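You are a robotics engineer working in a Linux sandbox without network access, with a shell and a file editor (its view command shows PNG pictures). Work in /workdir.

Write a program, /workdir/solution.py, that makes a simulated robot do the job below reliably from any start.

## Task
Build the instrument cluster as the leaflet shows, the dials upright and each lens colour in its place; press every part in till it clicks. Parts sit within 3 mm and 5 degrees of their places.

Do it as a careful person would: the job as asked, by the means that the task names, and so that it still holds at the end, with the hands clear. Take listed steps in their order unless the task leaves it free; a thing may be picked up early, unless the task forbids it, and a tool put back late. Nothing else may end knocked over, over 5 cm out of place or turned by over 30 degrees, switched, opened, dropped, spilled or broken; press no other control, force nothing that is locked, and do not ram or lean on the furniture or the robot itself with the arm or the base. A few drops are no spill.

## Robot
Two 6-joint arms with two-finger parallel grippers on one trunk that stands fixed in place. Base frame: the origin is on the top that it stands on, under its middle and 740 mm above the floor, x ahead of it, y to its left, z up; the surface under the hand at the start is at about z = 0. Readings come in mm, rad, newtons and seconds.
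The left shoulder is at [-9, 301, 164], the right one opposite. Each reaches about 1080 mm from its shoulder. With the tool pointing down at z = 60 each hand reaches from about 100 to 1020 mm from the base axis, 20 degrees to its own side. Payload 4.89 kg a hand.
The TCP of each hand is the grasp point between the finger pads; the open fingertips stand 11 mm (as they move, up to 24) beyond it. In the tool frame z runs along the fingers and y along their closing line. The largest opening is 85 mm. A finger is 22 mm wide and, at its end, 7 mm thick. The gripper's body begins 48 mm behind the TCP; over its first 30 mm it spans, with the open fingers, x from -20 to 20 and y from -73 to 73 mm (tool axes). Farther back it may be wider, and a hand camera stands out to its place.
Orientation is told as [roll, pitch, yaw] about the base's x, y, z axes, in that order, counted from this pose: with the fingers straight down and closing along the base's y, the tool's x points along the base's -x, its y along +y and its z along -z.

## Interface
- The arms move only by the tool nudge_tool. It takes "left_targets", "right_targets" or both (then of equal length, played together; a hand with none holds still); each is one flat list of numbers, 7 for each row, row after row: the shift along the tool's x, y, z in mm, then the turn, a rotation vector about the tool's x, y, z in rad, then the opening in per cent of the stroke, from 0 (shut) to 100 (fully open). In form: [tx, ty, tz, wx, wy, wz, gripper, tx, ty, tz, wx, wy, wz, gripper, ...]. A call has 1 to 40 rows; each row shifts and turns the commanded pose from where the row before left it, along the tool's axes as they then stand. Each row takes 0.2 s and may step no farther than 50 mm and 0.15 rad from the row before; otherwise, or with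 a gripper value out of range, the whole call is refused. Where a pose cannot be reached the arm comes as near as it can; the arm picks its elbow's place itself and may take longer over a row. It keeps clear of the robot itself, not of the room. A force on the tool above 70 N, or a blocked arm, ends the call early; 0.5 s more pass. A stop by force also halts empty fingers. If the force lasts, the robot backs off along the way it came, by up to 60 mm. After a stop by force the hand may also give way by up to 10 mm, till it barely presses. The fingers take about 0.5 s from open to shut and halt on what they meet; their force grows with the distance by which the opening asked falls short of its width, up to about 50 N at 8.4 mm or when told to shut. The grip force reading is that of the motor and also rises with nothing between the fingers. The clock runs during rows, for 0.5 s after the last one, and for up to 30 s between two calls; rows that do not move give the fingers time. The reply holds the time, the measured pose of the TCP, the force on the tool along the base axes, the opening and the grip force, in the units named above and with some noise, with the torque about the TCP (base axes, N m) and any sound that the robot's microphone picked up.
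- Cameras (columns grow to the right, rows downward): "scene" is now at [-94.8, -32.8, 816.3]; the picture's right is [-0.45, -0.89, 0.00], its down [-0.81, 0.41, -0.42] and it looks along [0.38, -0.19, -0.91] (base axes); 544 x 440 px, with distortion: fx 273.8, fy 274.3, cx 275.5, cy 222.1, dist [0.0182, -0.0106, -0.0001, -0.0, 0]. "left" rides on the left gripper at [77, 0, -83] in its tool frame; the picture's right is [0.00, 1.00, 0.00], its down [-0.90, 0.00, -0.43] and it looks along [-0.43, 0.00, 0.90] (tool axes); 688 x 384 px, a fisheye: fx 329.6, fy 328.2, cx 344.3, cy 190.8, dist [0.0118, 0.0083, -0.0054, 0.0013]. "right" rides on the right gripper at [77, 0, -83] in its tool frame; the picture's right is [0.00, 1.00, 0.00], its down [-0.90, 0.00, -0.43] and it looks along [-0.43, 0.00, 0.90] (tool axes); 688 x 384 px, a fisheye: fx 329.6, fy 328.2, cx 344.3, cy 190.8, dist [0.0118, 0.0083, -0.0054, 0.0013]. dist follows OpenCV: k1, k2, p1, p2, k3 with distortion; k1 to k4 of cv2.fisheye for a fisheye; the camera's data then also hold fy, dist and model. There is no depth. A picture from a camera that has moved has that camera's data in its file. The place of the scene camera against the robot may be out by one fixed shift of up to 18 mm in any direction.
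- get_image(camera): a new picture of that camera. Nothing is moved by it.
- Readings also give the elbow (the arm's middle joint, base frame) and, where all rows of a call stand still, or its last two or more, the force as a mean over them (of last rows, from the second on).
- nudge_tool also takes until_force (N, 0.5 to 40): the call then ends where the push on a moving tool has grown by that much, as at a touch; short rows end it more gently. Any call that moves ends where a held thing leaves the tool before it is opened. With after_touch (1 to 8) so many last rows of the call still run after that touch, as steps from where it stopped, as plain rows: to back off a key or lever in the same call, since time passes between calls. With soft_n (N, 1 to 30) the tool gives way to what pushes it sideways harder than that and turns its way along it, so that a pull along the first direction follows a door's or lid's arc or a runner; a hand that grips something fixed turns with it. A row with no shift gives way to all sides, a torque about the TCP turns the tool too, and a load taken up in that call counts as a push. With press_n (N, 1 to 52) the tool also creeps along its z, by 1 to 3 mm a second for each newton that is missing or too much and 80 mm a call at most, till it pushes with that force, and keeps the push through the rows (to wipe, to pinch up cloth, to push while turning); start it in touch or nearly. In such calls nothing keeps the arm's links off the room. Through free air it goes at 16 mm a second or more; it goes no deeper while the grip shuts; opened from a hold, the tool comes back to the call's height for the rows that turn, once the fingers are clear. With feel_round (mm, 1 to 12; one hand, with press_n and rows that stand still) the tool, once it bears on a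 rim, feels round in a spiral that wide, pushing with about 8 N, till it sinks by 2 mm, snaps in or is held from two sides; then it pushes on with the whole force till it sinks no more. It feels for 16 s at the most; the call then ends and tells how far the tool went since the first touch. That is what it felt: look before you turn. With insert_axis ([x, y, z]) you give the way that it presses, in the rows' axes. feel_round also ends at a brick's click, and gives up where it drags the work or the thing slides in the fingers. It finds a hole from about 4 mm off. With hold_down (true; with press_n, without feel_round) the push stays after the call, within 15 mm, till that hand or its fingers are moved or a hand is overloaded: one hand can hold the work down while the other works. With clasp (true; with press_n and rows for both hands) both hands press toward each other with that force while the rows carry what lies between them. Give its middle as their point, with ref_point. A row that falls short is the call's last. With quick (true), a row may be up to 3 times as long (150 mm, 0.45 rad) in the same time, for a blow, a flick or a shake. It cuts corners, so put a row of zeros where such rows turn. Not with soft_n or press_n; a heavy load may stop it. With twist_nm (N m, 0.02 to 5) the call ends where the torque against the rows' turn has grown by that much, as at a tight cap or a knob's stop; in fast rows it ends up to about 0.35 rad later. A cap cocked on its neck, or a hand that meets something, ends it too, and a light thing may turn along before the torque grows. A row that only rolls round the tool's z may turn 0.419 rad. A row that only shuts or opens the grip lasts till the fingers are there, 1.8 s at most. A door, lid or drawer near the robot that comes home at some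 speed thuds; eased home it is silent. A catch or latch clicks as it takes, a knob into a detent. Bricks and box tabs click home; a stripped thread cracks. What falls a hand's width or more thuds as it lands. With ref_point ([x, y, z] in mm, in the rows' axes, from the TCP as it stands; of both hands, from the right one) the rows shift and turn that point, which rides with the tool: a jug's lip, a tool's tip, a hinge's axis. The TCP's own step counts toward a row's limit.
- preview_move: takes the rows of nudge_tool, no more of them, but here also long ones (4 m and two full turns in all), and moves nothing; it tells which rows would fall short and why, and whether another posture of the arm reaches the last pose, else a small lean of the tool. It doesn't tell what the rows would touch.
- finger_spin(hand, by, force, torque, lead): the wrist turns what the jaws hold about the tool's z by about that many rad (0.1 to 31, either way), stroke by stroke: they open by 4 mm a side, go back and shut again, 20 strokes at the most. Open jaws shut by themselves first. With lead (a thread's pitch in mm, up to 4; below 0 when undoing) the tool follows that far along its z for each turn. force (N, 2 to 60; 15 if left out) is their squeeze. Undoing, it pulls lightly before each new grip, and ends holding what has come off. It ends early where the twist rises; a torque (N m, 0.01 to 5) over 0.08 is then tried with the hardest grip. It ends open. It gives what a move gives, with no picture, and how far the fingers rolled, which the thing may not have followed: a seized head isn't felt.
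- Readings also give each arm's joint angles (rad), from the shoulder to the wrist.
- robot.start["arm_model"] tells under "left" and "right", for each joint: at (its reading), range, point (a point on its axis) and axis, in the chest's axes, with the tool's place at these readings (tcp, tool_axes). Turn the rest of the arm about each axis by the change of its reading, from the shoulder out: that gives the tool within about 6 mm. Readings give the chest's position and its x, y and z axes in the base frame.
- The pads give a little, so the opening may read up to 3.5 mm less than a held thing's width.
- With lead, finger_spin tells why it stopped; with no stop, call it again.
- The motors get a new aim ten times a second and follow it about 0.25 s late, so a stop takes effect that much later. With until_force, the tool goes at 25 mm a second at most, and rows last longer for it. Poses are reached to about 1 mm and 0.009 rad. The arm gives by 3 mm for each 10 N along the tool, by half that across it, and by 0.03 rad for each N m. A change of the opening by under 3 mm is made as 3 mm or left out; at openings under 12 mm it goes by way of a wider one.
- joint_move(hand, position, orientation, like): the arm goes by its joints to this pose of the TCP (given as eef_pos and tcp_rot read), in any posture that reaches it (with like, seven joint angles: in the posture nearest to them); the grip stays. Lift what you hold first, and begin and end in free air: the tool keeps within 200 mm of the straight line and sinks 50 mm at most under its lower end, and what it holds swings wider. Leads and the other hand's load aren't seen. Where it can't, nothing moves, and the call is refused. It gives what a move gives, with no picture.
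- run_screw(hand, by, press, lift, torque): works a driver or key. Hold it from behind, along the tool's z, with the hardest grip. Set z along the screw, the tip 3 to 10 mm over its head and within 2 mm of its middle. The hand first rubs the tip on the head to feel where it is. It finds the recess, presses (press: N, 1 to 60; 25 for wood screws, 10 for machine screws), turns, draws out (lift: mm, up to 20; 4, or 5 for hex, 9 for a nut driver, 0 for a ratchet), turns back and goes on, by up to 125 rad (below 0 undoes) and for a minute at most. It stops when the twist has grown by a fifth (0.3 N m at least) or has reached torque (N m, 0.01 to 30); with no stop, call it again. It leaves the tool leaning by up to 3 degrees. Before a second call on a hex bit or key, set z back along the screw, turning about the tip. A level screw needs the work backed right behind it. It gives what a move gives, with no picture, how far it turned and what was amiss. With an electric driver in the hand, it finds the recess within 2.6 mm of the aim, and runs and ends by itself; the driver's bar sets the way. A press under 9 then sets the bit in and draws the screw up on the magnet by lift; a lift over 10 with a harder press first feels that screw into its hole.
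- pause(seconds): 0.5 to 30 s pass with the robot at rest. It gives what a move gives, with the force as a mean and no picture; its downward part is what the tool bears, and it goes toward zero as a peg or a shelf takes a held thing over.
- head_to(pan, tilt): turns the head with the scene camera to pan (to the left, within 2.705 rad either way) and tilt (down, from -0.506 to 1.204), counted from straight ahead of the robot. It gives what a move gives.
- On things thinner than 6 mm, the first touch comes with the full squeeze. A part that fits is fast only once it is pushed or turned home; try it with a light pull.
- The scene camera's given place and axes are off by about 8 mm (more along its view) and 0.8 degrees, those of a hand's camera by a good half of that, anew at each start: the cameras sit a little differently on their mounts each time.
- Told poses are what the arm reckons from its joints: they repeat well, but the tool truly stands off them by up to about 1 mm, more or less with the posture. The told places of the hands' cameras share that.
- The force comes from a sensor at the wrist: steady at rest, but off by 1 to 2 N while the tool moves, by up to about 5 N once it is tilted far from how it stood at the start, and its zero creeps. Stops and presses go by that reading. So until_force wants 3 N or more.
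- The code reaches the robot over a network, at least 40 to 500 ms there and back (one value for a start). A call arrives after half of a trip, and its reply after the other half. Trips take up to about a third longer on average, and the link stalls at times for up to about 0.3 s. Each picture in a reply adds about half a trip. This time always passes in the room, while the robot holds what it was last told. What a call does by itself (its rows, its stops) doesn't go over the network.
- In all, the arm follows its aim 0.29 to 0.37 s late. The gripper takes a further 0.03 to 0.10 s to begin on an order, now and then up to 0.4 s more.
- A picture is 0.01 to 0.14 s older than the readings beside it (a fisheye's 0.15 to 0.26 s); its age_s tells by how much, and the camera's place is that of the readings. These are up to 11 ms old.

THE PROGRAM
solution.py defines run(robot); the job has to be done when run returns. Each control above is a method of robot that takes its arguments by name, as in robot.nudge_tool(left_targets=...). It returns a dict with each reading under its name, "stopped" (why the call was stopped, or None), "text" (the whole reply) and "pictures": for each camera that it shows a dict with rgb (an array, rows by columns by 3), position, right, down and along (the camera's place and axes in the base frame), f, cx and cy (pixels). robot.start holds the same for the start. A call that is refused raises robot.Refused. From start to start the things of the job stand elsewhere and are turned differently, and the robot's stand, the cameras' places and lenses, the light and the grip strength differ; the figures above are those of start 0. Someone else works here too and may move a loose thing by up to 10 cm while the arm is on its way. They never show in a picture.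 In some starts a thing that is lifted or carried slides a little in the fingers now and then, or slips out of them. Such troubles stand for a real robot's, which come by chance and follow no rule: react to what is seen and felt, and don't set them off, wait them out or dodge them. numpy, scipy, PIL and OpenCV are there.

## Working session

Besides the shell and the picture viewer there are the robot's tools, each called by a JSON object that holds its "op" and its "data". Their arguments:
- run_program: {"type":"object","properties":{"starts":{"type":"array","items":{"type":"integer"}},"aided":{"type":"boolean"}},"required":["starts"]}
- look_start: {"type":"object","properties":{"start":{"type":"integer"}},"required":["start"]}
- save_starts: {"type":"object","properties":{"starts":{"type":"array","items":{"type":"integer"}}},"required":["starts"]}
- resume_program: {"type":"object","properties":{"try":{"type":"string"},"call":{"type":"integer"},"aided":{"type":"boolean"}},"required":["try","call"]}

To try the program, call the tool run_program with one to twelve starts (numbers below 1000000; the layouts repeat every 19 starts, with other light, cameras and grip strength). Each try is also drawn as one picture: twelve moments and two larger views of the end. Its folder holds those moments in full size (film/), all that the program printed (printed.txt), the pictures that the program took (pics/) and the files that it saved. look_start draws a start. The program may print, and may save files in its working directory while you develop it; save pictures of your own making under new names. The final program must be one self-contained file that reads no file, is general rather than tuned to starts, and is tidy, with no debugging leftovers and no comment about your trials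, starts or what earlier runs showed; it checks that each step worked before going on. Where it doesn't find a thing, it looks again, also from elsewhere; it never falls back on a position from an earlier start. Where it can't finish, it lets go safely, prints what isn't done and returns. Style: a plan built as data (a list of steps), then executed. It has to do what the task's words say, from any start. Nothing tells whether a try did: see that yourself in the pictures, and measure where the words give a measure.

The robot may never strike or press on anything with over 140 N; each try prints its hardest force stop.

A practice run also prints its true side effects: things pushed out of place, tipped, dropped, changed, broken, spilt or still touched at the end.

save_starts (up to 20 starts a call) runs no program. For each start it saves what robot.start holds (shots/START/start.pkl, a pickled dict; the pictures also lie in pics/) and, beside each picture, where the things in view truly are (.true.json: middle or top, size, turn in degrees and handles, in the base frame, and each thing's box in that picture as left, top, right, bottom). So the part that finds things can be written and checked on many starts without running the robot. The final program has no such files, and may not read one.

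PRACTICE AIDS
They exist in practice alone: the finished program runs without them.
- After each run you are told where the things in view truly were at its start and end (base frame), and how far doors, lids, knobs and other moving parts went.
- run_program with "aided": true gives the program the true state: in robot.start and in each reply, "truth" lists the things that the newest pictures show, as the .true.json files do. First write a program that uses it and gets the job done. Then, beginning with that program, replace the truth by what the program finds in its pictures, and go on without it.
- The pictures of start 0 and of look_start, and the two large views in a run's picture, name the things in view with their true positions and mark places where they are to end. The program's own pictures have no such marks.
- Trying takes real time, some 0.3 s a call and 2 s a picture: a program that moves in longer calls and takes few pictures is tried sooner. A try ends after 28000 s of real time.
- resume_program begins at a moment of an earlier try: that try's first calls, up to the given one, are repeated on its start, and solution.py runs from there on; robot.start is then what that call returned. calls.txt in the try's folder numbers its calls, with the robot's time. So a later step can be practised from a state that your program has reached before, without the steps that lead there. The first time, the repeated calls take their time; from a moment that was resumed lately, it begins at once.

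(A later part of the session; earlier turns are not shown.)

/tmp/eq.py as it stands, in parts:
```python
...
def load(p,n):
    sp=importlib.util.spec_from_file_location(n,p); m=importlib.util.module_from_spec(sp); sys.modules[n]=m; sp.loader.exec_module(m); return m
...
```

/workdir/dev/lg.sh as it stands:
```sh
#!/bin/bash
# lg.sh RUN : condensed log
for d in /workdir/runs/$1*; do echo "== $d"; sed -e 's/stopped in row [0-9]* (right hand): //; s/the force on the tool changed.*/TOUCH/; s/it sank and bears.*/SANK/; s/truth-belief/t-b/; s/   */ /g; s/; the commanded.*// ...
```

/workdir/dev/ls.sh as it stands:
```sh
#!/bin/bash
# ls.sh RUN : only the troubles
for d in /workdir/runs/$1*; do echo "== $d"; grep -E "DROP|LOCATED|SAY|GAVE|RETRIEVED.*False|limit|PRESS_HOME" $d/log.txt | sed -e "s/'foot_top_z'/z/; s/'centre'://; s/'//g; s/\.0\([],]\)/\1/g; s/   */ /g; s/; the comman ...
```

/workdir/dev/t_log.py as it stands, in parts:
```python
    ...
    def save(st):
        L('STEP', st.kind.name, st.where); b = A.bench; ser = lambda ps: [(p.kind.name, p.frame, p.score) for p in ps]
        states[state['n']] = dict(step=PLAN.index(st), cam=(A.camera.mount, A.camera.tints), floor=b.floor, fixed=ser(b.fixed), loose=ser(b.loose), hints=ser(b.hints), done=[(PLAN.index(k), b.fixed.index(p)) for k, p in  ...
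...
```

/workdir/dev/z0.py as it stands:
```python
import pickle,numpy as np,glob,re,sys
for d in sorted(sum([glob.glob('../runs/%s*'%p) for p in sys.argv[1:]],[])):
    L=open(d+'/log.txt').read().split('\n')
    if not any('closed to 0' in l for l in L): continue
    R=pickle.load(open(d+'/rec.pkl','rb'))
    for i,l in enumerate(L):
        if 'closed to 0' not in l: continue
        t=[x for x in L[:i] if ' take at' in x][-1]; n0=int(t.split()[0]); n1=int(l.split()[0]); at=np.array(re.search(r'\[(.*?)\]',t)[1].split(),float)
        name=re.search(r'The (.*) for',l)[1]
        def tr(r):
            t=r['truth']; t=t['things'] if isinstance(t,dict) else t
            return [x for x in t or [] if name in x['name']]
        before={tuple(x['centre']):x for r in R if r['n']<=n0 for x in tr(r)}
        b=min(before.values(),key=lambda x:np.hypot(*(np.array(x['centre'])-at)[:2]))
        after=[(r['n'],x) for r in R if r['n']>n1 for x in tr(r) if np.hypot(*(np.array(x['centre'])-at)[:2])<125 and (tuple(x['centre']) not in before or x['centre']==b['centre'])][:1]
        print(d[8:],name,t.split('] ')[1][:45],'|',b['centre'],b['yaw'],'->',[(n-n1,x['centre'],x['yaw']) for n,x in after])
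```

{"op": "run_program", "data": {"starts": [147,148,149,150,151,152,153,154,155,156], "aided": true}}

```text
start 147: the program ran to its end; ended at 1036 s after 569 calls; force stops 0; side effects: none; picture: runs/065_start147/film.png
truly, at the start (base frame, mm): warning bulb middle [338.0, -291.0, 6.0], turned 86.0 degrees; warning bulb middle [20.0, -297.0, 6.0], turned 7.0 degrees; warning bulb middle [254.0, 85.0, 6.0], turned -130.0 degrees; warning bulb middle [415.0, -272.0, 6.0], turned -161.0 degrees; warning bulb middle [403.0, -329.0, 6.0], turned -47.0 degrees; speedometer middle [148.0, -5.0, 13.0], turned 151.0 degrees; fuel gauge middle [386.0, -92.0, 13.0], turned -26.0 degrees; cluster cover middle [232.0, -393.0, 20.0], turned -113.0 degrees; large bezel middle [89.0, -257.0, 7.0], turned -106.0 degrees; small bezel middle [50.0, 86.0, 7.0], turned 93.0 degrees; orange lens middle [349.0, -358.0, 8.0], turned -42.0 degrees; green lens middle [434.0, -232.0, 8.0], turned 106.0 degrees; blue lens middle [371.0, -201.0, 8.0], turned 137.0 degrees; red lens middle [408.0, -418.0, 8.0], turned -20.0 degrees; orange lens middle [438.0, -483.0, 8.0], turned 120.0 degrees; leaflet middle [568.0, -220.0, 133.0], turned -91.0 degrees
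truly, at the end (base frame, mm): warning bulb middle [257.0, -141.0, 32.0], turned -29.0 degrees; warning bulb middle [257.0, -205.0, 32.0], turned 59.0 degrees; warning bulb middle [257.0, -269.0, 32.0], turned 58.0 degrees; warning bulb middle [257.0, -237.0, 32.0], turned 58.0 degrees; speedometer middle [306.0, -170.0, 29.0], turned -92.0 degrees; fuel gauge middle [306.0, -247.0, 29.0], turned -90.0 degrees; cluster cover middle [289.0, -205.0, 42.0], turned -90.0 degrees; large bezel middle [304.0, -170.0, 50.0], turned 75.0 degrees; small bezel middle [304.0, -247.0, 50.0], turned -56.0 degrees; orange lens middle [257.0, -141.0, 51.0], turned 33.0 degrees; green lens middle [257.0, -173.0, 51.0], turned 107.0 degrees; blue lens middle [257.0, -205.0, 51.0], turned -162.0 degrees; red lens middle [257.0, -237.0, 51.0], turned 11.0 degrees; orange lens middle [257.0, -269.0, 51.0], turned 106.0 degrees; leaflet middle [568.0, -220.0, 133.0], turned -91.0 degrees; friction plate middle [225.0, -585.0, 12.0], turned -90.0 degrees
calls 569 clock 1035.5 cpu 75

start 148: the program ran to its end; ended at 1214 s after 564 calls; force stops 0; side effects: none; picture: runs/065_start148/film.png
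truly, at the start (base frame, mm): warning bulb middle [276.0, 25.0, 6.0], turned 151.0 degrees; warning bulb middle [246.0, -165.0, 6.0], turned -135.0 degrees; warning bulb middle [271.0, -323.0, 6.0], turned 146.0 degrees; warning bulb middle [94.0, -166.0, 6.0], turned 93.0 degrees; warning bulb middle [386.0, -379.0, 6.0], turned 78.0 degrees; speedometer middle [268.0, -48.0, 13.0], turned -168.0 degrees; fuel gauge middle [71.0, -97.0, 13.0], turned -84.0 degrees; cluster cover middle [254.0, -467.0, 20.0], turned -6.0 degrees; large bezel middle [386.0, -102.0, 7.0], turned -1.0 degrees; small bezel middle [399.0, -9.0, 7.0], turned 150.0 degrees; orange lens middle [169.0, -122.0, 8.0], turned 50.0 degrees; green lens middle [140.0, -295.0, 8.0], turned -8.0 degrees; blue lens middle [180.0, -232.0, 8.0], turned 67.0 degrees; red lens middle [453.0, -384.0, 8.0], turned -158.0 degrees; orange lens middle [436.0, -163.0, 8.0], turned 127.0 degrees; leaflet middle [618.0, -289.0, 133.0], turned -92.0 degrees
truly, at the end (base frame, mm): warning bulb middle [307.0, -287.0, 32.0], turned 59.0 degrees; warning bulb middle [307.0, -319.0, 32.0], turned 58.0 degrees; warning bulb middle [307.0, -191.0, 32.0], turned -76.0 degrees; warning bulb middle [307.0, -223.0, 32.0], turned 60.0 degrees; warning bulb middle [307.0, -255.0, 32.0], turned 59.0 degrees; speedometer middle [356.0, -220.0, 29.0], turned -90.0 degrees; fuel gauge middle [356.0, -297.0, 29.0], turned -87.0 degrees; cluster cover middle [339.0, -255.0, 42.0], turned -90.0 degrees; large bezel middle [354.0, -220.0, 50.0], turned -16.0 degrees; small bezel middle [354.0, -297.0, 50.0], turned 126.0 degrees; orange lens middle [307.0, -191.0, 51.0], turned -55.0 degrees; green lens middle [307.0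, -223.0, 51.0], turned 98.0 degrees; blue lens middle [307.0, -255.0, 51.0], turned 98.0 degrees; red lens middle [307.0, -287.0, 51.0], turned -143.0 degrees; orange lens middle [307.0, -319.0, 51.0], turned 53.0 degrees; leaflet middle [618.0, -289.0, 133.0], turned -92.0 degrees
calls 564 clock 1213.7 cpu 74

start 149: the program ran to its end; ended at 1106 s after 512 calls; force stops 0; side effects: none; picture: runs/065_start149/film.png
truly, at the start (base frame, mm): warning bulb middle [413.0, -350.0, 6.0], turned -143.0 degrees; warning bulb middle [458.0, -346.0, 6.0], turned 162.0 degrees; warning bulb middle [517.0, -506.0, 6.0], turned 152.0 degrees; warning bulb middle [80.0, -115.0, 6.0], turned 49.0 degrees; warning bulb middle [271.0, -127.0, 6.0], turned 96.0 degrees; speedometer middle [198.0, -108.0, 13.0], turned 121.0 degrees; fuel gauge middle [321.0, -76.0, 13.0], turned 1.0 degrees; cluster cover middle [267.0, -466.0, 20.0], turned -93.0 degrees; large bezel middle [457.0, -182.0, 7.0], turned -170.0 degrees; small bezel middle [285.0, 13.0, 7.0], turned -24.0 degrees; orange lens middle [442.0, -399.0, 8.0], turned -74.0 degrees; green lens middle [260.0, -310.0, 8.0], turned -52.0 degrees; blue lens middle [473.0, -247.0, 8.0], turned 35.0 degrees; red lens middle [403.0, -468.0, 8.0], turned -59.0 degrees; orange lens middle [133.0, -290.0, 8.0], turned -104.0 degrees; friction plate middle [408.0, -635.0, 12.0], turned -90.0 degrees
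truly, at the end (base frame, mm): warning bulb middle [307.0, -255.0, 32.0], turned 63.0 degrees; warning bulb middle [307.0, -319.0, 32.0], turned 59.0 degrees; warning bulb middle [307.0, -223.0, 32.0], turned 61.0 degrees; warning bulb middle [307.0, -191.0, 32.0], turned 58.0 degrees; warning bulb middle [307.0, -287.0, 32.0], turned 60.0 degrees; speedometer middle [356.0, -220.0, 29.0], turned -88.0 degrees; fuel gauge middle [356.0, -297.0, 29.0], turned -90.0 degrees; cluster cover middle [339.0, -255.0, 42.0], turned -90.0 degrees; large bezel middle [354.0, -220.0, 50.0], turned -169.0 degrees; small bezel middle [354.0, -297.0, 50.0], turned -66.0 degrees; orange lens middle [307.0, -319.0, 51.0], turned -119.0 degrees; green lens middle [307.0, -223.0, 51.0], turned -36.0 degrees; blue lens middle [307.0, -255.0, 51.0], turned 96.0 degrees; red lens middle [307.0, -287.0, 51.0], turned -28.0 degrees; orange lens middle [307.0, -191.0, 51.0], turned 32.0 degrees; leaflet middle [623.0, -254.0, 133.0], turned -91.0 degrees
calls 512 clock 1105.7 cpu 75

start 150: the program ran to its end; ended at 883 s after 507 calls; force stops 0; side effects: none; picture: runs/065_start150/film.png
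truly, at the start (base frame, mm): warning bulb middle [276.0, -70.0, 6.0], turned -12.0 degrees; warning bulb middle [139.0, -161.0, 6.0], turned -117.0 degrees; warning bulb middle [307.0, 27.0, 6.0], turned -145.0 degrees; warning bulb middle [493.0, -475.0, 6.0], turned -42.0 degrees; warning bulb middle [122.0, -205.0, 6.0], turned -71.0 degrees; speedometer middle [433.0, 83.0, 13.0], turned 41.0 degrees; fuel gauge middle [226.0, 6.0, 13.0], turned 168.0 degrees; cluster cover middle [280.0, -425.0, 20.0], turned -90.0 degrees; large bezel middle [250.0, 99.0, 7.0], turned 179.0 degrees; small bezel middle [48.0, -104.0, 7.0], turned 166.0 degrees; orange lens middle [475.0, -351.0, 8.0], turned -34.0 degrees; green lens middle [427.0, -237.0, 8.0], turned -107.0 degrees; blue lens middle [372.0, -362.0, 8.0], turned -11.0 degrees; red lens middle [77.0, -288.0, 8.0], turned -164.0 degrees; orange lens middle [463.0, -173.0, 8.0], turned 47.0 degrees; friction plate middle [408.0, -585.0, 12.0], turned -90.0 degrees
truly, at the end (base frame, mm): warning bulb middle [307.0, -141.0, 32.0], turned -28.0 degrees; warning bulb middle [307.0, -173.0, 32.0], turned 59.0 degrees; warning bulb middle [307.0, -237.0, 32.0], turned 58.0 degrees; warning bulb middle [307.0, -269.0, 32.0], turned 57.0 degrees; warning bulb middle [307.0, -205.0, 32.0], turned 59.0 degrees; speedometer middle [356.0, -170.0, 29.0], turned -89.0 degrees; fuel gauge middle [356.0, -247.0, 29.0], turned -87.0 degrees; cluster cover middle [339.0, -205.0, 42.0], turned -90.0 degrees; large bezel middle [354.0, -170.0, 50.0], turned 135.0 degrees; small bezel middle [354.0, -247.0, 50.0], turned 93.0 degrees; orange lens middle [307.0, -141.0, 51.0], turned 86.0 degrees; green lens middle [307.0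, -173.0, 51.0], turned -92.0 degrees; blue lens middle [307.0, -205.0, 51.0], turned 64.0 degrees; red lens middle [307.0, -237.0, 51.0], turned 92.0 degrees; orange lens middle [307.0, -269.0, 51.0], turned -28.0 degrees; leaflet middle [616.0, -207.0, 133.0], turned -92.0 degrees
The red lens for hole 4: the fingers closed to 0 mm instead of 22.
calls 507 clock 882.6 cpu 75

start 151: the program ran to its end; ended at 924 s after 491 calls; force stops 0; side effects: none; picture: runs/065_start151/film.png
truly, at the start (base frame, mm): warning bulb middle [392.0, -17.0, 6.0], turned 147.0 degrees; warning bulb middle [373.0, -407.0, 6.0], turned -28.0 degrees; warning bulb middle [412.0, -284.0, 6.0], turned 7.0 degrees; warning bulb middle [168.0, -22.0, 6.0], turned 71.0 degrees; warning bulb middle [416.0, -375.0, 6.0], turned 143.0 degrees; speedometer middle [279.0, -55.0, 13.0], turned -135.0 degrees; fuel gauge middle [152.0, -171.0, 13.0], turned 14.0 degrees; cluster cover middle [248.0, -465.0, 20.0], turned -85.0 degrees; large bezel middle [165.0, -316.0, 7.0], turned 94.0 degrees; small bezel middle [431.0, -106.0, 7.0], turned -17.0 degrees; orange lens middle [454.0, -489.0, 8.0], turned -156.0 degrees; green lens middle [434.0, -220.0, 8.0], turned 157.0 degrees; blue lens middle [112.0, -250.0, 8.0], turned 88.0 degrees; red lens middle [484.0, -381.0, 8.0], turned -130.0 degrees; orange lens middle [463.0, -286.0, 8.0], turned -5.0 degrees; footrest nut middle [313.0, 85.0, 7.0], turned -90.0 degrees
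truly, at the end (base frame, mm): warning bulb middle [307.0, -223.0, 32.0], turned 59.0 degrees; warning bulb middle [307.0, -255.0, 32.0], turned 59.0 degrees; warning bulb middle [307.0, -191.0, 32.0], turned -28.0 degrees; warning bulb middle [307.0, -287.0, 32.0], turned 59.0 degrees; warning bulb middle [307.0, -319.0, 32.0], turned 58.0 degrees; speedometer middle [356.0, -220.0, 29.0], turned -90.0 degrees; fuel gauge middle [356.0, -297.0, 29.0], turned -89.0 degrees; cluster cover middle [339.0, -255.0, 42.0], turned -90.0 degrees; large bezel middle [354.0, -220.0, 50.0], turned -23.0 degrees; small bezel middle [354.0, -297.0, 50.0], turned -46.0 degrees; orange lens middle [307.0, -191.0, 51.0], turned -66.0 degrees; green lens middle [307.0, -223.0, 51.0], turned 158.0 degrees; blue lens middle [307.0, -255.0, 51.0], turned -107.0 degrees; red lens middle [307.0, -287.0, 51.0], turned -114.0 degrees; orange lens middle [307.0, -319.0, 51.0], turned -65.0 degrees; leaflet middle [626.0, -323.0, 133.0], turned -91.0 degrees
calls 491 clock 923.7 cpu 70

start 152: the program ran to its end; ended at 2074 s after 1329 calls; force stops 0; side effects: none; picture: runs/065_start152/film.png
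truly, at the start (base frame, mm): warning bulb middle [368.0, 99.0, 6.0], turned -45.0 degrees; warning bulb middle [354.0, -319.0, 6.0], turned 156.0 degrees; warning bulb middle [412.0, -371.0, 6.0], turned 52.0 degrees; warning bulb middle [448.0, -488.0, 6.0], turned -88.0 degrees; warning bulb middle [399.0, -438.0, 6.0], turned 173.0 degrees; speedometer middle [99.0, -220.0, 13.0], turned 104.0 degrees; fuel gauge middle [254.0, -45.0, 13.0], turned -24.0 degrees; cluster cover middle [224.0, -412.0, 20.0], turned -90.0 degrees; large bezel middle [138.0, -1.0, 7.0], turned -162.0 degrees; small bezel middle [372.0, -30.0, 7.0], turned -131.0 degrees; orange lens middle [189.0, -70.0, 8.0], turned 28.0 degrees; green lens middle [381.0, -257.0, 8.0], turned -155.0 degrees; blue lens middle [369.0, -201.0, 8.0], turned 49.0 degrees; red lens middle [350.0, -465.0, 8.0], turned 76.0 degrees; orange lens middle [59.0, -290.0, 8.0], turned -147.0 degrees; leaflet middle [572.0, -141.0, 133.0], turned -87.0 degrees
truly, at the end (base frame, mm): warning bulb middle [257.0, -237.0, 32.0], turned 59.0 degrees; warning bulb middle [257.0, -269.0, 32.0], turned 60.0 degrees; warning bulb middle [257.0, -173.0, 32.0], turned -14.0 degrees; warning bulb middle [257.0, -205.0, 32.0], turned 59.0 degrees; warning bulb middle [257.0, -141.0, 32.0], turned -74.0 degrees; speedometer middle [306.0, -170.0, 29.0], turned -88.0 degrees; fuel gauge middle [306.0, -247.0, 29.0], turned -90.0 degrees; cluster cover middle [289.0, -205.0, 42.0], turned -90.0 degrees; large bezel middle [227.0, -84.0, 9.0], turned 169.0 degrees; small bezel middle [372.0, -30.0, 7.0], turned -131.0 degrees; orange lens middle [189.0, -70.0, 8.0], turned 28.0 degrees; green lens middle [381.0, -257.0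, 8.0], turned -155.0 degrees; blue lens middle [369.0, -201.0, 8.0], turned 49.0 degrees; red lens middle [350.0, -465.0, 8.0], turned 76.0 degrees; orange lens middle [59.0, -290.0, 8.0], turned -147.0 degrees; leaflet middle [572.0, -141.0, 133.0], turned -87.0 degrees
The speedometer for the left well: stopped in row 10 (right hand): the held thing left the tool; the commanded pose is now the measured one.
The large bezel for the left window: stopped in row 26 (right hand): the held thing left the tool; the commanded pose is now the measured one.
The large bezel for the left window: it is not to be seen.
The large bezel for the left window: it is not to be seen.
The large bezel for the left window: it is not to be seen.
The large bezel for the left window: it is not to be seen.
The large bezel for the left window: it is not to be seen.
The large bezel for the left window: it is not to be seen.
The large bezel for the left window: it is not to be seen.
Stopped: the large bezel would not go into the left window.
Not done: the large bezel is not in the left window.
Not done: the small bezel is not in the right window.
Not done: the green lens is not in hole 2.
Not done: the red lens is not in hole 4.
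Not done: the orange lens is not in hole 1.
Not done: the blue lens is not in hole 3.
Not done: the orange lens is not in hole 5.
calls 1329 clock 2073.7 cpu 441

start 153: the program ran to its end; ended at 1100 s after 547 calls; force stops 0; side effects: none; picture: runs/065_start153/film.png
truly, at the start (base frame, mm): warning bulb middle [372.0, -549.0, 6.0], turned 87.0 degrees; warning bulb middle [137.0, -163.0, 6.0], turned -65.0 degrees; warning bulb middle [178.0, -226.0, 6.0], turned 170.0 degrees; warning bulb middle [222.0, -374.0, 6.0], turned 46.0 degrees; warning bulb middle [131.0, -326.0, 6.0], turned -70.0 degrees; speedometer middle [221.0, -161.0, 13.0], turned -116.0 degrees; fuel gauge middle [340.0, -258.0, 13.0], turned 54.0 degrees; cluster cover middle [107.0, -567.0, 20.0], turned 175.0 degrees; large bezel middle [338.0, -163.0, 7.0], turned 163.0 degrees; small bezel middle [387.0, -409.0, 7.0], turned -114.0 degrees; orange lens middle [124.0, -281.0, 8.0], turned -69.0 degrees; green lens middle [345.0, -588.0, 8.0], turned -179.0 degrees; blue lens middle [268.0, -647.0, 8.0], turned 17.0 degrees; red lens middle [397.0, -659.0, 8.0], turned 10.0 degrees; orange lens middle [421.0, -545.0, 8.0], turned -163.0 degrees; clutch spring middle [183.0, -891.0, 12.0], turned -90.0 degrees
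truly, at the end (base frame, mm): warning bulb middle [257.0, -437.0, 32.0], turned -2.0 degrees; warning bulb middle [257.0, -341.0, 32.0], turned 43.0 degrees; warning bulb middle [257.0, -469.0, 32.0], turned 58.0 degrees; warning bulb middle [257.0, -373.0, 32.0], turned 59.0 degrees; warning bulb middle [257.0, -405.0, 32.0], turned 15.0 degrees; speedometer middle [306.0, -370.0, 29.0], turned -88.0 degrees; fuel gauge middle [306.0, -447.0, 29.0], turned -88.0 degrees; cluster cover middle [289.0, -405.0, 42.0], turned -90.0 degrees; large bezel middle [304.0, -370.0, 50.0], turned 135.0 degrees; small bezel middle [304.0, -447.0, 50.0], turned -112.0 degrees; orange lens middle [257.0, -341.0, 51.0], turned 36.0 degrees; green lens middle [257.0, -373.0, 51.0], turned -103.0 degrees; blue lens middle [257.0, -405.0, 51.0], turned 152.0 degrees; red lens middle [257.0, -437.0, 51.0], turned 101.0 degrees; orange lens middle [258.0, -469.0, 51.0], turned -117.0 degrees; leaflet middle [565.0, -422.0, 133.0], turned -92.0 degrees
The cover for the housing: the fingers came down on something.
calls 547 clock 1099.4 cpu 97

start 154: the program ran to its end; ended at 918 s after 529 calls; force stops 0; side effects: none; picture: runs/065_start154/film.png
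truly, at the start (base frame, mm): warning bulb middle [472.0, -354.0, 6.0], turned 105.0 degrees; warning bulb middle [422.0, -107.0, 6.0], turned 116.0 degrees; warning bulb middle [420.0, -185.0, 6.0], turned -116.0 degrees; warning bulb middle [398.0, -23.0, 6.0], turned 162.0 degrees; warning bulb middle [279.0, -321.0, 6.0], turned 104.0 degrees; speedometer middle [197.0, -91.0, 13.0], turned -88.0 degrees; fuel gauge middle [492.0, 24.0, 13.0], turned -100.0 degrees; cluster cover middle [252.0, -460.0, 20.0], turned 123.0 degrees; large bezel middle [250.0, 8.0, 7.0], turned -43.0 degrees; small bezel middle [324.0, -96.0, 7.0], turned -130.0 degrees; orange lens middle [423.0, -241.0, 8.0], turned -146.0 degrees; green lens middle [477.0, -296.0, 8.0], turned 73.0 degrees; blue lens middle [157.0, -214.0, 8.0], turned 38.0 degrees; red lens middle [508.0, -504.0, 8.0], turned 154.0 degrees; orange lens middle [435.0, -403.0, 8.0], turned -113.0 degrees; footrest nut middle [313.0, 85.0, 7.0], turned -90.0 degrees
truly, at the end (base frame, mm): warning bulb middle [307.0, -287.0, 32.0], turned 60.0 degrees; warning bulb middle [307.0, -319.0, 32.0], turned 60.0 degrees; warning bulb middle [307.0, -255.0, 32.0], turned 60.0 degrees; warning bulb middle [307.0, -223.0, 32.0], turned 60.0 degrees; warning bulb middle [307.0, -191.0, 32.0], turned 59.0 degrees; speedometer middle [356.0, -220.0, 29.0], turned -91.0 degrees; fuel gauge middle [356.0, -297.0, 29.0], turned -89.0 degrees; cluster cover middle [339.0, -255.0, 42.0], turned -90.0 degrees; large bezel middle [354.0, -220.0, 50.0], turned -70.0 degrees; small bezel middle [354.0, -297.0, 50.0], turned -157.0 degrees; orange lens middle [307.0, -319.0, 51.0], turned 154.0 degrees; green lens middle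 [307.0, -223.0, 51.0], turned 88.0 degrees; blue lens middle [307.0, -255.0, 51.0], turned 67.0 degrees; red lens middle [307.0, -287.0, 51.0], turned -160.0 degrees; orange lens middle [307.0, -191.0, 51.0], turned -158.0 degrees; leaflet middle [616.0, -243.0, 133.0], turned -88.0 degrees
calls 529 clock 917.9 cpu 73

start 155: the program ran to its end; ended at 1425 s after 849 calls; force stops 1, the hardest at 70 N; side effects: none; picture: runs/065_start155/film.png
truly, at the start (base frame, mm): warning bulb middle [271.0, -221.0, 6.0], turned -144.0 degrees; warning bulb middle [181.0, -126.0, 6.0], turned 10.0 degrees; warning bulb middle [313.0, -121.0, 6.0], turned 28.0 degrees; warning bulb middle [272.0, -266.0, 6.0], turned -171.0 degrees; warning bulb middle [431.0, -140.0, 6.0], turned -6.0 degrees; speedometer middle [230.0, 47.0, 13.0], turned -71.0 degrees; fuel gauge middle [413.0, -64.0, 13.0], turned -79.0 degrees; cluster cover middle [226.0, -470.0, 20.0], turned -154.0 degrees; large bezel middle [326.0, -24.0, 7.0], turned -86.0 degrees; small bezel middle [135.0, -208.0, 7.0], turned 133.0 degrees; orange lens middle [430.0, -207.0, 8.0], turned 115.0 degrees; green lens middle [384.0, -414.0, 8.0], turned -32.0 degrees; blue lens middle [123.0, -290.0, 8.0], turned -139.0 degrees; red lens middle [450.0, -256.0, 8.0], turned 45.0 degrees; orange lens middle [470.0, -380.0, 8.0], turned 124.0 degrees; clutch spring middle [285.0, -741.0, 12.0], turned -90.0 degrees
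truly, at the end (base frame, mm): warning bulb middle [307.0, -255.0, 32.0], turned 59.0 degrees; warning bulb middle [307.0, -223.0, 32.0], turned 86.0 degrees; warning bulb middle [307.0, -287.0, 32.0], turned 60.0 degrees; warning bulb middle [307.0, -191.0, 32.0], turned 61.0 degrees; warning bulb middle [307.0, -319.0, 32.0], turned 58.0 degrees; speedometer middle [356.0, -220.0, 29.0], turned -90.0 degrees; fuel gauge middle [356.0, -297.0, 29.0], turned -91.0 degrees; cluster cover middle [339.0, -255.0, 42.0], turned -90.0 degrees; large bezel middle [354.0, -220.0, 50.0], turned -113.0 degrees; small bezel middle [354.0, -297.0, 50.0], turned 74.0 degrees; orange lens middle [307.0, -319.0, 51.0], turned 41.0 degrees; green lens middle [307.0, -223.0, 51.0], turned 14.0 degrees; blue lens middle [307.0, -255.0, 51.0], turned -34.0 degrees; red lens middle [307.0, -287.0, 51.0], turned 45.0 degrees; orange lens middle [307.0, -191.0, 51.0], turned 80.0 degrees; leaflet middle [615.0, -270.0, 133.0], turned -90.0 degrees
The bulb for socket 3: the fingers closed to 0 mm instead of 12.
The cover for the housing: stopped in row 11 (right hand): the held thing left the tool; the commanded pose is now the measured one.
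The cover for the housing: the fingers closed to 0 mm instead of 36.
The cover for the housing: stopped in row 6 (right hand): the held thing left the tool; the commanded pose is now the measured one.
calls 849 clock 1424.8 cpu 139

start 156: the program ran to its end; ended at 841 s after 455 calls; force stops 0; side effects: none; picture: runs/065_start156/film.png
truly, at the start (base frame, mm): warning bulb middle [472.0, -341.0, 6.0], turned -93.0 degrees; warning bulb middle [439.0, -194.0, 6.0], turned 142.0 degrees; warning bulb middle [105.0, -231.0, 6.0], turned -17.0 degrees; warning bulb middle [155.0, -270.0, 6.0], turned -141.0 degrees; warning bulb middle [187.0, -108.0, 6.0], turned 96.0 degrees; speedometer middle [226.0, 12.0, 13.0], turned -152.0 degrees; fuel gauge middle [316.0, 4.0, 13.0], turned 137.0 degrees; cluster cover middle [296.0, -454.0, 20.0], turned -98.0 degrees; large bezel middle [440.0, -70.0, 7.0], turned 114.0 degrees; small bezel middle [98.0, -169.0, 7.0], turned -138.0 degrees; orange lens middle [319.0, -70.0, 8.0], turned -90.0 degrees; green lens middle [166.0, -514.0, 8.0], turned -13.0 degrees; blue lens middle [255.0, -332.0, 8.0], turned 113.0 degrees; red lens middle [455.0, -271.0, 8.0], turned -29.0 degrees; orange lens middle [447.0, -436.0, 8.0], turned -110.0 degrees; leaflet middle [608.0, -251.0, 133.0], turned -86.0 degrees
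truly, at the end (base frame, mm): warning bulb middle [307.0, -255.0, 32.0], turned 58.0 degrees; warning bulb middle [307.0, -319.0, 32.0], turned 60.0 degrees; warning bulb middle [307.0, -223.0, 32.0], turned 61.0 degrees; warning bulb middle [307.0, -191.0, 32.0], turned -73.0 degrees; warning bulb middle [307.0, -287.0, 32.0], turned 62.0 degrees; speedometer middle [356.0, -220.0, 29.0], turned -91.0 degrees; fuel gauge middle [356.0, -297.0, 29.0], turned -87.0 degrees; cluster cover middle [339.0, -255.0, 42.0], turned -90.0 degrees; large bezel middle [354.0, -220.0, 50.0], turned 101.0 degrees; small bezel middle [354.0, -297.0, 50.0], turned 178.0 degrees; orange lens middle [307.0, -319.0, 51.0], turned -179.0 degrees; green lens middle [307.0, -223.0, 51.0], turned 153.0 degrees; blue lens middle [307.0, -255.0, 51.0], turned 158.0 degrees; red lens middle [307.0, -287.0, 51.0], turned -29.0 degrees; orange lens middle [307.0, -191.0, 51.0], turned -141.0 degrees; leaflet middle [608.0, -251.0, 133.0], turned -86.0 degrees
calls 455 clock 841.2 cpu 68
```

```bash
cd /workdir; dev/ls.sh 065_start152 | cut -c1-250; dev/ls.sh 065_start155 | cut -c1-250; dev/ls.sh 065_start153; python3 dev/z0.py 065
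```

```text
== /workdir/runs/065_start152
 289 467   stopped in row 10 (right hand): the held thing left the tool
 384 596 LOCATED speedometer [ 130.8 -211.2 13.2] axis [0.04 0. 1. ] tilt 0 score 2.6 TRUE { [129, -213, 13], yaw: 131, tilt: 0, z: [0, 26]}
 384 596 RETRIEVED speedometer False
 492 770 PRESS_HOME cover True
 504 793   stopped in row 26 (right hand): the held thing left the tool
 583 915 LOCATED large bezel [227.3 -83.6 10. ] axis [-0.08 0.07 0.99] tilt 0 score 2.3 TRUE { [227, -84, 9], yaw: 169, tilt: 6, z: [-1, 20]}
 583 915 RETRIEVED large bezel False
 726 1121   it is not to be seen.
 805 1243 LOCATED large bezel [226.8 -83.6 10. ] axis [-0.08 0.08 0.99] tilt 0 score 2.2 TRUE { [227, -84, 9], yaw: 169, tilt: 6, z: [-1, 20]}
 805 1243 RETRIEVED large bezel False
 813 1257   it is not to be seen.
 892 1379 LOCATED large bezel [227.3 -83.6 10. ] axis [-0.08 0.08 0.99] tilt 0 score 2.1 TRUE { [227, -84, 9], yaw: 169, tilt: 6, z: [-1, 20]}
 892 1379 RETRIEVED large bezel False
 900 1393   it is not to be seen.
 979 1517 LOCATED large bezel [227.3 -83.6 10. ] axis [-0.08 0.08 0.99] tilt 0 score 2.2 TRUE { [227, -84, 9], yaw: 169, tilt: 6, z: [-1, 20]}
 979 1517 RETRIEVED large bezel False
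 987 1531   it is not to be seen.
1066 1656 LOCATED large bezel [227.3 -83.6 10. ] axis [-0.08 0.08 0.99] tilt 0 score 2.2 TRUE { [227, -84, 9], yaw: 169, tilt: 6, z: [-1, 20]}
1066 1656 RETRIEVED large bezel False
1074 1670   it is not to be seen.
1153 1793 LOCATED large bezel [227.3 -83.6 10. ] axis [-0.08 0.08 0.99] tilt 0 score 2.3 TRUE { [227, -84, 9], yaw: 169, tilt: 6, z: [-1, 20]}
1153 1793 RETRIEVED large bezel False
1161 1807   it is not to be seen.
1240 1930 LOCATED large bezel [226.8 -83.6 10. ] axis [-0.08 0.07 0.99] tilt 0 score 2.2 TRUE { [227, -84, 9], yaw: 169, tilt: 6, z: [-1, 20]}
1240 1930 RETRIEVED large bezel False
1248 1944   it is not to be seen.
1327 2066 LOCATED large bezel [226.8 -83.6 9.5] axis [-0.08 0.08 0.99] tilt 0 score 2.1 TRUE { [227, -84, 9], yaw: 169, tilt: 6, z: [-1, 20]}
1327 2066 RETRIEVED large bezel False
1327 2066 SAY Stopped: the large bezel would not go into the left window.
1329 2074 SAY Not done: the large bezel is not in the left window.
1329 2074 SAY Not done: the small bezel is not in the right window.
1329 2074 SAY Not done: the green lens is not in hole 2.
1329 2074 SAY Not done: the red lens is not in hole 4.
1329 2074 SAY Not done: the orange lens is not in hole 1.
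1329 2074 SAY Not done: the blue lens is not in hole 3.
1329 2074 SAY Not done: the orange lens is not in hole 5.
1329 2074 SAY calls 1329 clock 2073.7
== /workdir/runs/065_start155
 168 279   the fingers closed to 0 mm instead of 12.
 345 599   stopped in row 11 (right hand): the held thing left the tool
 444 752 LOCATED cover [ 267.1 -108.1 27. ] axis [-0.12 -0.99 0.12] tilt 0 score 7.8 TRUE { [268, -108, 26], yaw: 173, tilt: 7, z: [0, 52]}
 451 771 {} [ 259.4 -119.1 56.5] F [-0. -0. 1.] w 0.0 [] stopped in row 1 (right hand): the force on the tool passed its limit at 70 N (the readings are from after the stop)
 454 775   the fingers closed to 0 mm instead of 36.
 481 817 LOCATED cover [ 257.8 -106.2 26.4] axis [-0.13 -0.98 0.12] tilt 0 score 6.1 TRUE { [258, -107, 26], yaw: 173, tilt: 7, z: [0, 52]}
 521 886 LOCATED cover [160. -80.6 21.5] axis [ 0.01 -1. 0. ] tilt 0 score 6.8 TRUE { [160, -81, 20], yaw: -180, tilt: 0, z: [0, 40]}
 521 886 RETRIEVED cover False
 532 908   stopped in row 6 (right hand): the held thing left the tool
 631 1059 LOCATED cover [162. -82.2 21.5] axis [ 0.06 -1. -0.02] tilt 0 score 8.5 TRUE { [162, -83, 20], yaw: -177, tilt: 0, z: [0, 40]}
 631 1059 RETRIEVED cover False
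 685 1148 PRESS_HOME cover True
 849 1425 SAY calls 849 clock 1424.8
== /workdir/runs/065_start153
 291 593   the fingers came down on something.
 547 1099 SAY calls 547 clock 1099.4
```

```bash
cd /workdir; dev/lg.sh 065_start152 | sed -n '/^ 49[0-9]/,/^ 82[0-9]/p' | cut -c1-200 | head -50; python3 - <<'E'
import pickle,numpy as np
from PIL import Image
R=pickle.load(open('runs/065_start152/rec.pkl','rb'))
rs=[r for r in R if 560<r['n']<600]
print([r['n'] for r in rs])
rs=rs[-6:]
W=Image.new('RGB',(688*2,384*3))
for i,r in enumerate(rs): W.paste(Image.fromarray(np.uint8(r['pic']['rgb'])),((i%2)*688,(i//2)*384))
W.save('pics/a.png')
E
```

```text
 492 770 PRESS_HOME cover True
 492 770 STEP large bezel the left window
 496 779 take at [138 -1 1] az-210 lean-0.15 w58 fit1 edge0 room5.0 free40 score 0.91
 500 785 down miss [-0.2 0.4 0. ] large bezel free40
 502 787 gripped 58.0
 504 793 {} [ 280.6 -127. 86.4] F [ 0. -1. 1.] w 0.0 [] the held thing left the tool
 504 793 SAY The large bezel for the left window: the held thing left the tool
 506 794 LOCATE large bezel cpu 94
 506 794 SEARCH large bezel
 583 915 LOCATED large bezel [227.3 -83.6 10. ] axis [-0.08 0.07 0.99] tilt 0 score 2.3 TRUE {'centre': [227.0, -84.0, 9.0], 'yaw': 169.0, 'tilt': 6, 'foot_top_z': [-1.0, 20.0]} cpu 125
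 583 915 RETRIEVED large bezel False
 591 929 SURVEY
 636 993 SURVEY
 681 1057 SURVEY
 726 1121 SAY The large bezel for the left window: it is not to be seen.
 728 1123 LOCATE large bezel cpu 195
 728 1123 SEARCH large bezel
 805 1243 LOCATED large bezel [226.8 -83.6 10. ] axis [-0.08 0.08 0.99] tilt 0 score 2.2 TRUE {'centre': [227.0, -84.0, 9.0], 'yaw': 169.0, 'tilt': 6, 'foot_top_z': [-1.0, 20.0]} cpu 225
 805 1243 RETRIEVED large bezel False
 813 1257 SAY The large bezel for the left window: it is not to be seen.
 815 1259 LOCATE large bezel cpu 229
 815 1259 SEARCH large bezel
 892 1379 LOCATED large bezel [227.3 -83.6 10. ] axis [-0.08 0.08 0.99] tilt 0 score 2.1 TRUE {'centre': [227.0, -84.0, 9.0], 'yaw': 169.0, 'tilt': 6, 'foot_top_z': [-1.0, 20.0]} cpu 261
 892 1379 RETRIEVED large bezel False
 900 1393 SAY The large bezel for the left window: it is not to be seen.
 902 1396 LOCATE large bezel cpu 264
 902 1396 SEARCH large bezel
 979 1517 LOCATED large bezel [227.3 -83.6 10. ] axis [-0.08 0.08 0.99] tilt 0 score 2.2 TRUE {'centre': [227.0, -84.0, 9.0], 'yaw': 169.0, 'tilt': 6, 'foot_top_z': [-1.0, 20.0]} cpu 296
 979 1517 RETRIEVED large bezel False
 987 1531 SAY The large bezel for the left window: it is not to be seen.
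 989 1533 LOCATE large bezel cpu 300
 989 1533 SEARCH large bezel
1066 1656 LOCATED large bezel [227.3 -83.6 10. ] axis [-0.08 0.08 0.99] tilt 0 score 2.2 TRUE {'centre': [227.0, -84.0, 9.0], 'yaw': 169.0, 'tilt': 6, 'foot_top_z': [-1.0, 20.0]} cpu 333
1066 1656 RETRIEVED large bezel False
1074 1670 SAY The large bezel for the left window: it is not to be seen.
1076 1672 LOCATE large bezel cpu 337
1076 1672 SEARCH large bezel
1153 1793 LOCATED large bezel [227.3 -83.6 10. ] axis [-0.08 0.08 0.99] tilt 0 score 2.3 TRUE {'centre': [227.0, -84.0, 9.0], 'yaw': 169.0, 'tilt': 6, 'foot_top_z': [-1.0, 20.0]} cpu 369
1153 1793 RETRIEVED large bezel False
1161 1807 SAY The large bezel for the left window: it is not to be seen.
1163 1810 LOCATE large bezel cpu 373
1163 1810 SEARCH large bezel
1240 1930 LOCATED large bezel [226.8 -83.6 10. ] axis [-0.08 0.07 0.99] tilt 0 score 2.2 TRUE {'centre': [227.0, -84.0, 9.0], 'yaw': 169.0, 'tilt': 6, 'foot_top_z': [-1.0, 20.0]} cpu 405
1240 1930 RETRIEVED large bezel False
1248 1944 SAY The large bezel for the left window: it is not to be seen.
1250 1946 LOCATE large bezel cpu 408
1250 1946 SEARCH large bezel
1327 2066 LOCATED large bezel [226.8 -83.6 9.5] axis [-0.08 0.08 0.99] tilt 0 score 2.1 TRUE {'centre': [227.0, -84.0, 9.0], 'yaw': 169.0, 'tilt': 6, 'foot_top_z': [-1.0, 20.0]} cpu 439
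1327 2066 RETRIEVED large bezel False
1327 2066 SAY Stopped: the large bezel would not go into the left window.
[562, 566, 570, 574, 579, 583, 587, 591, 596]
```

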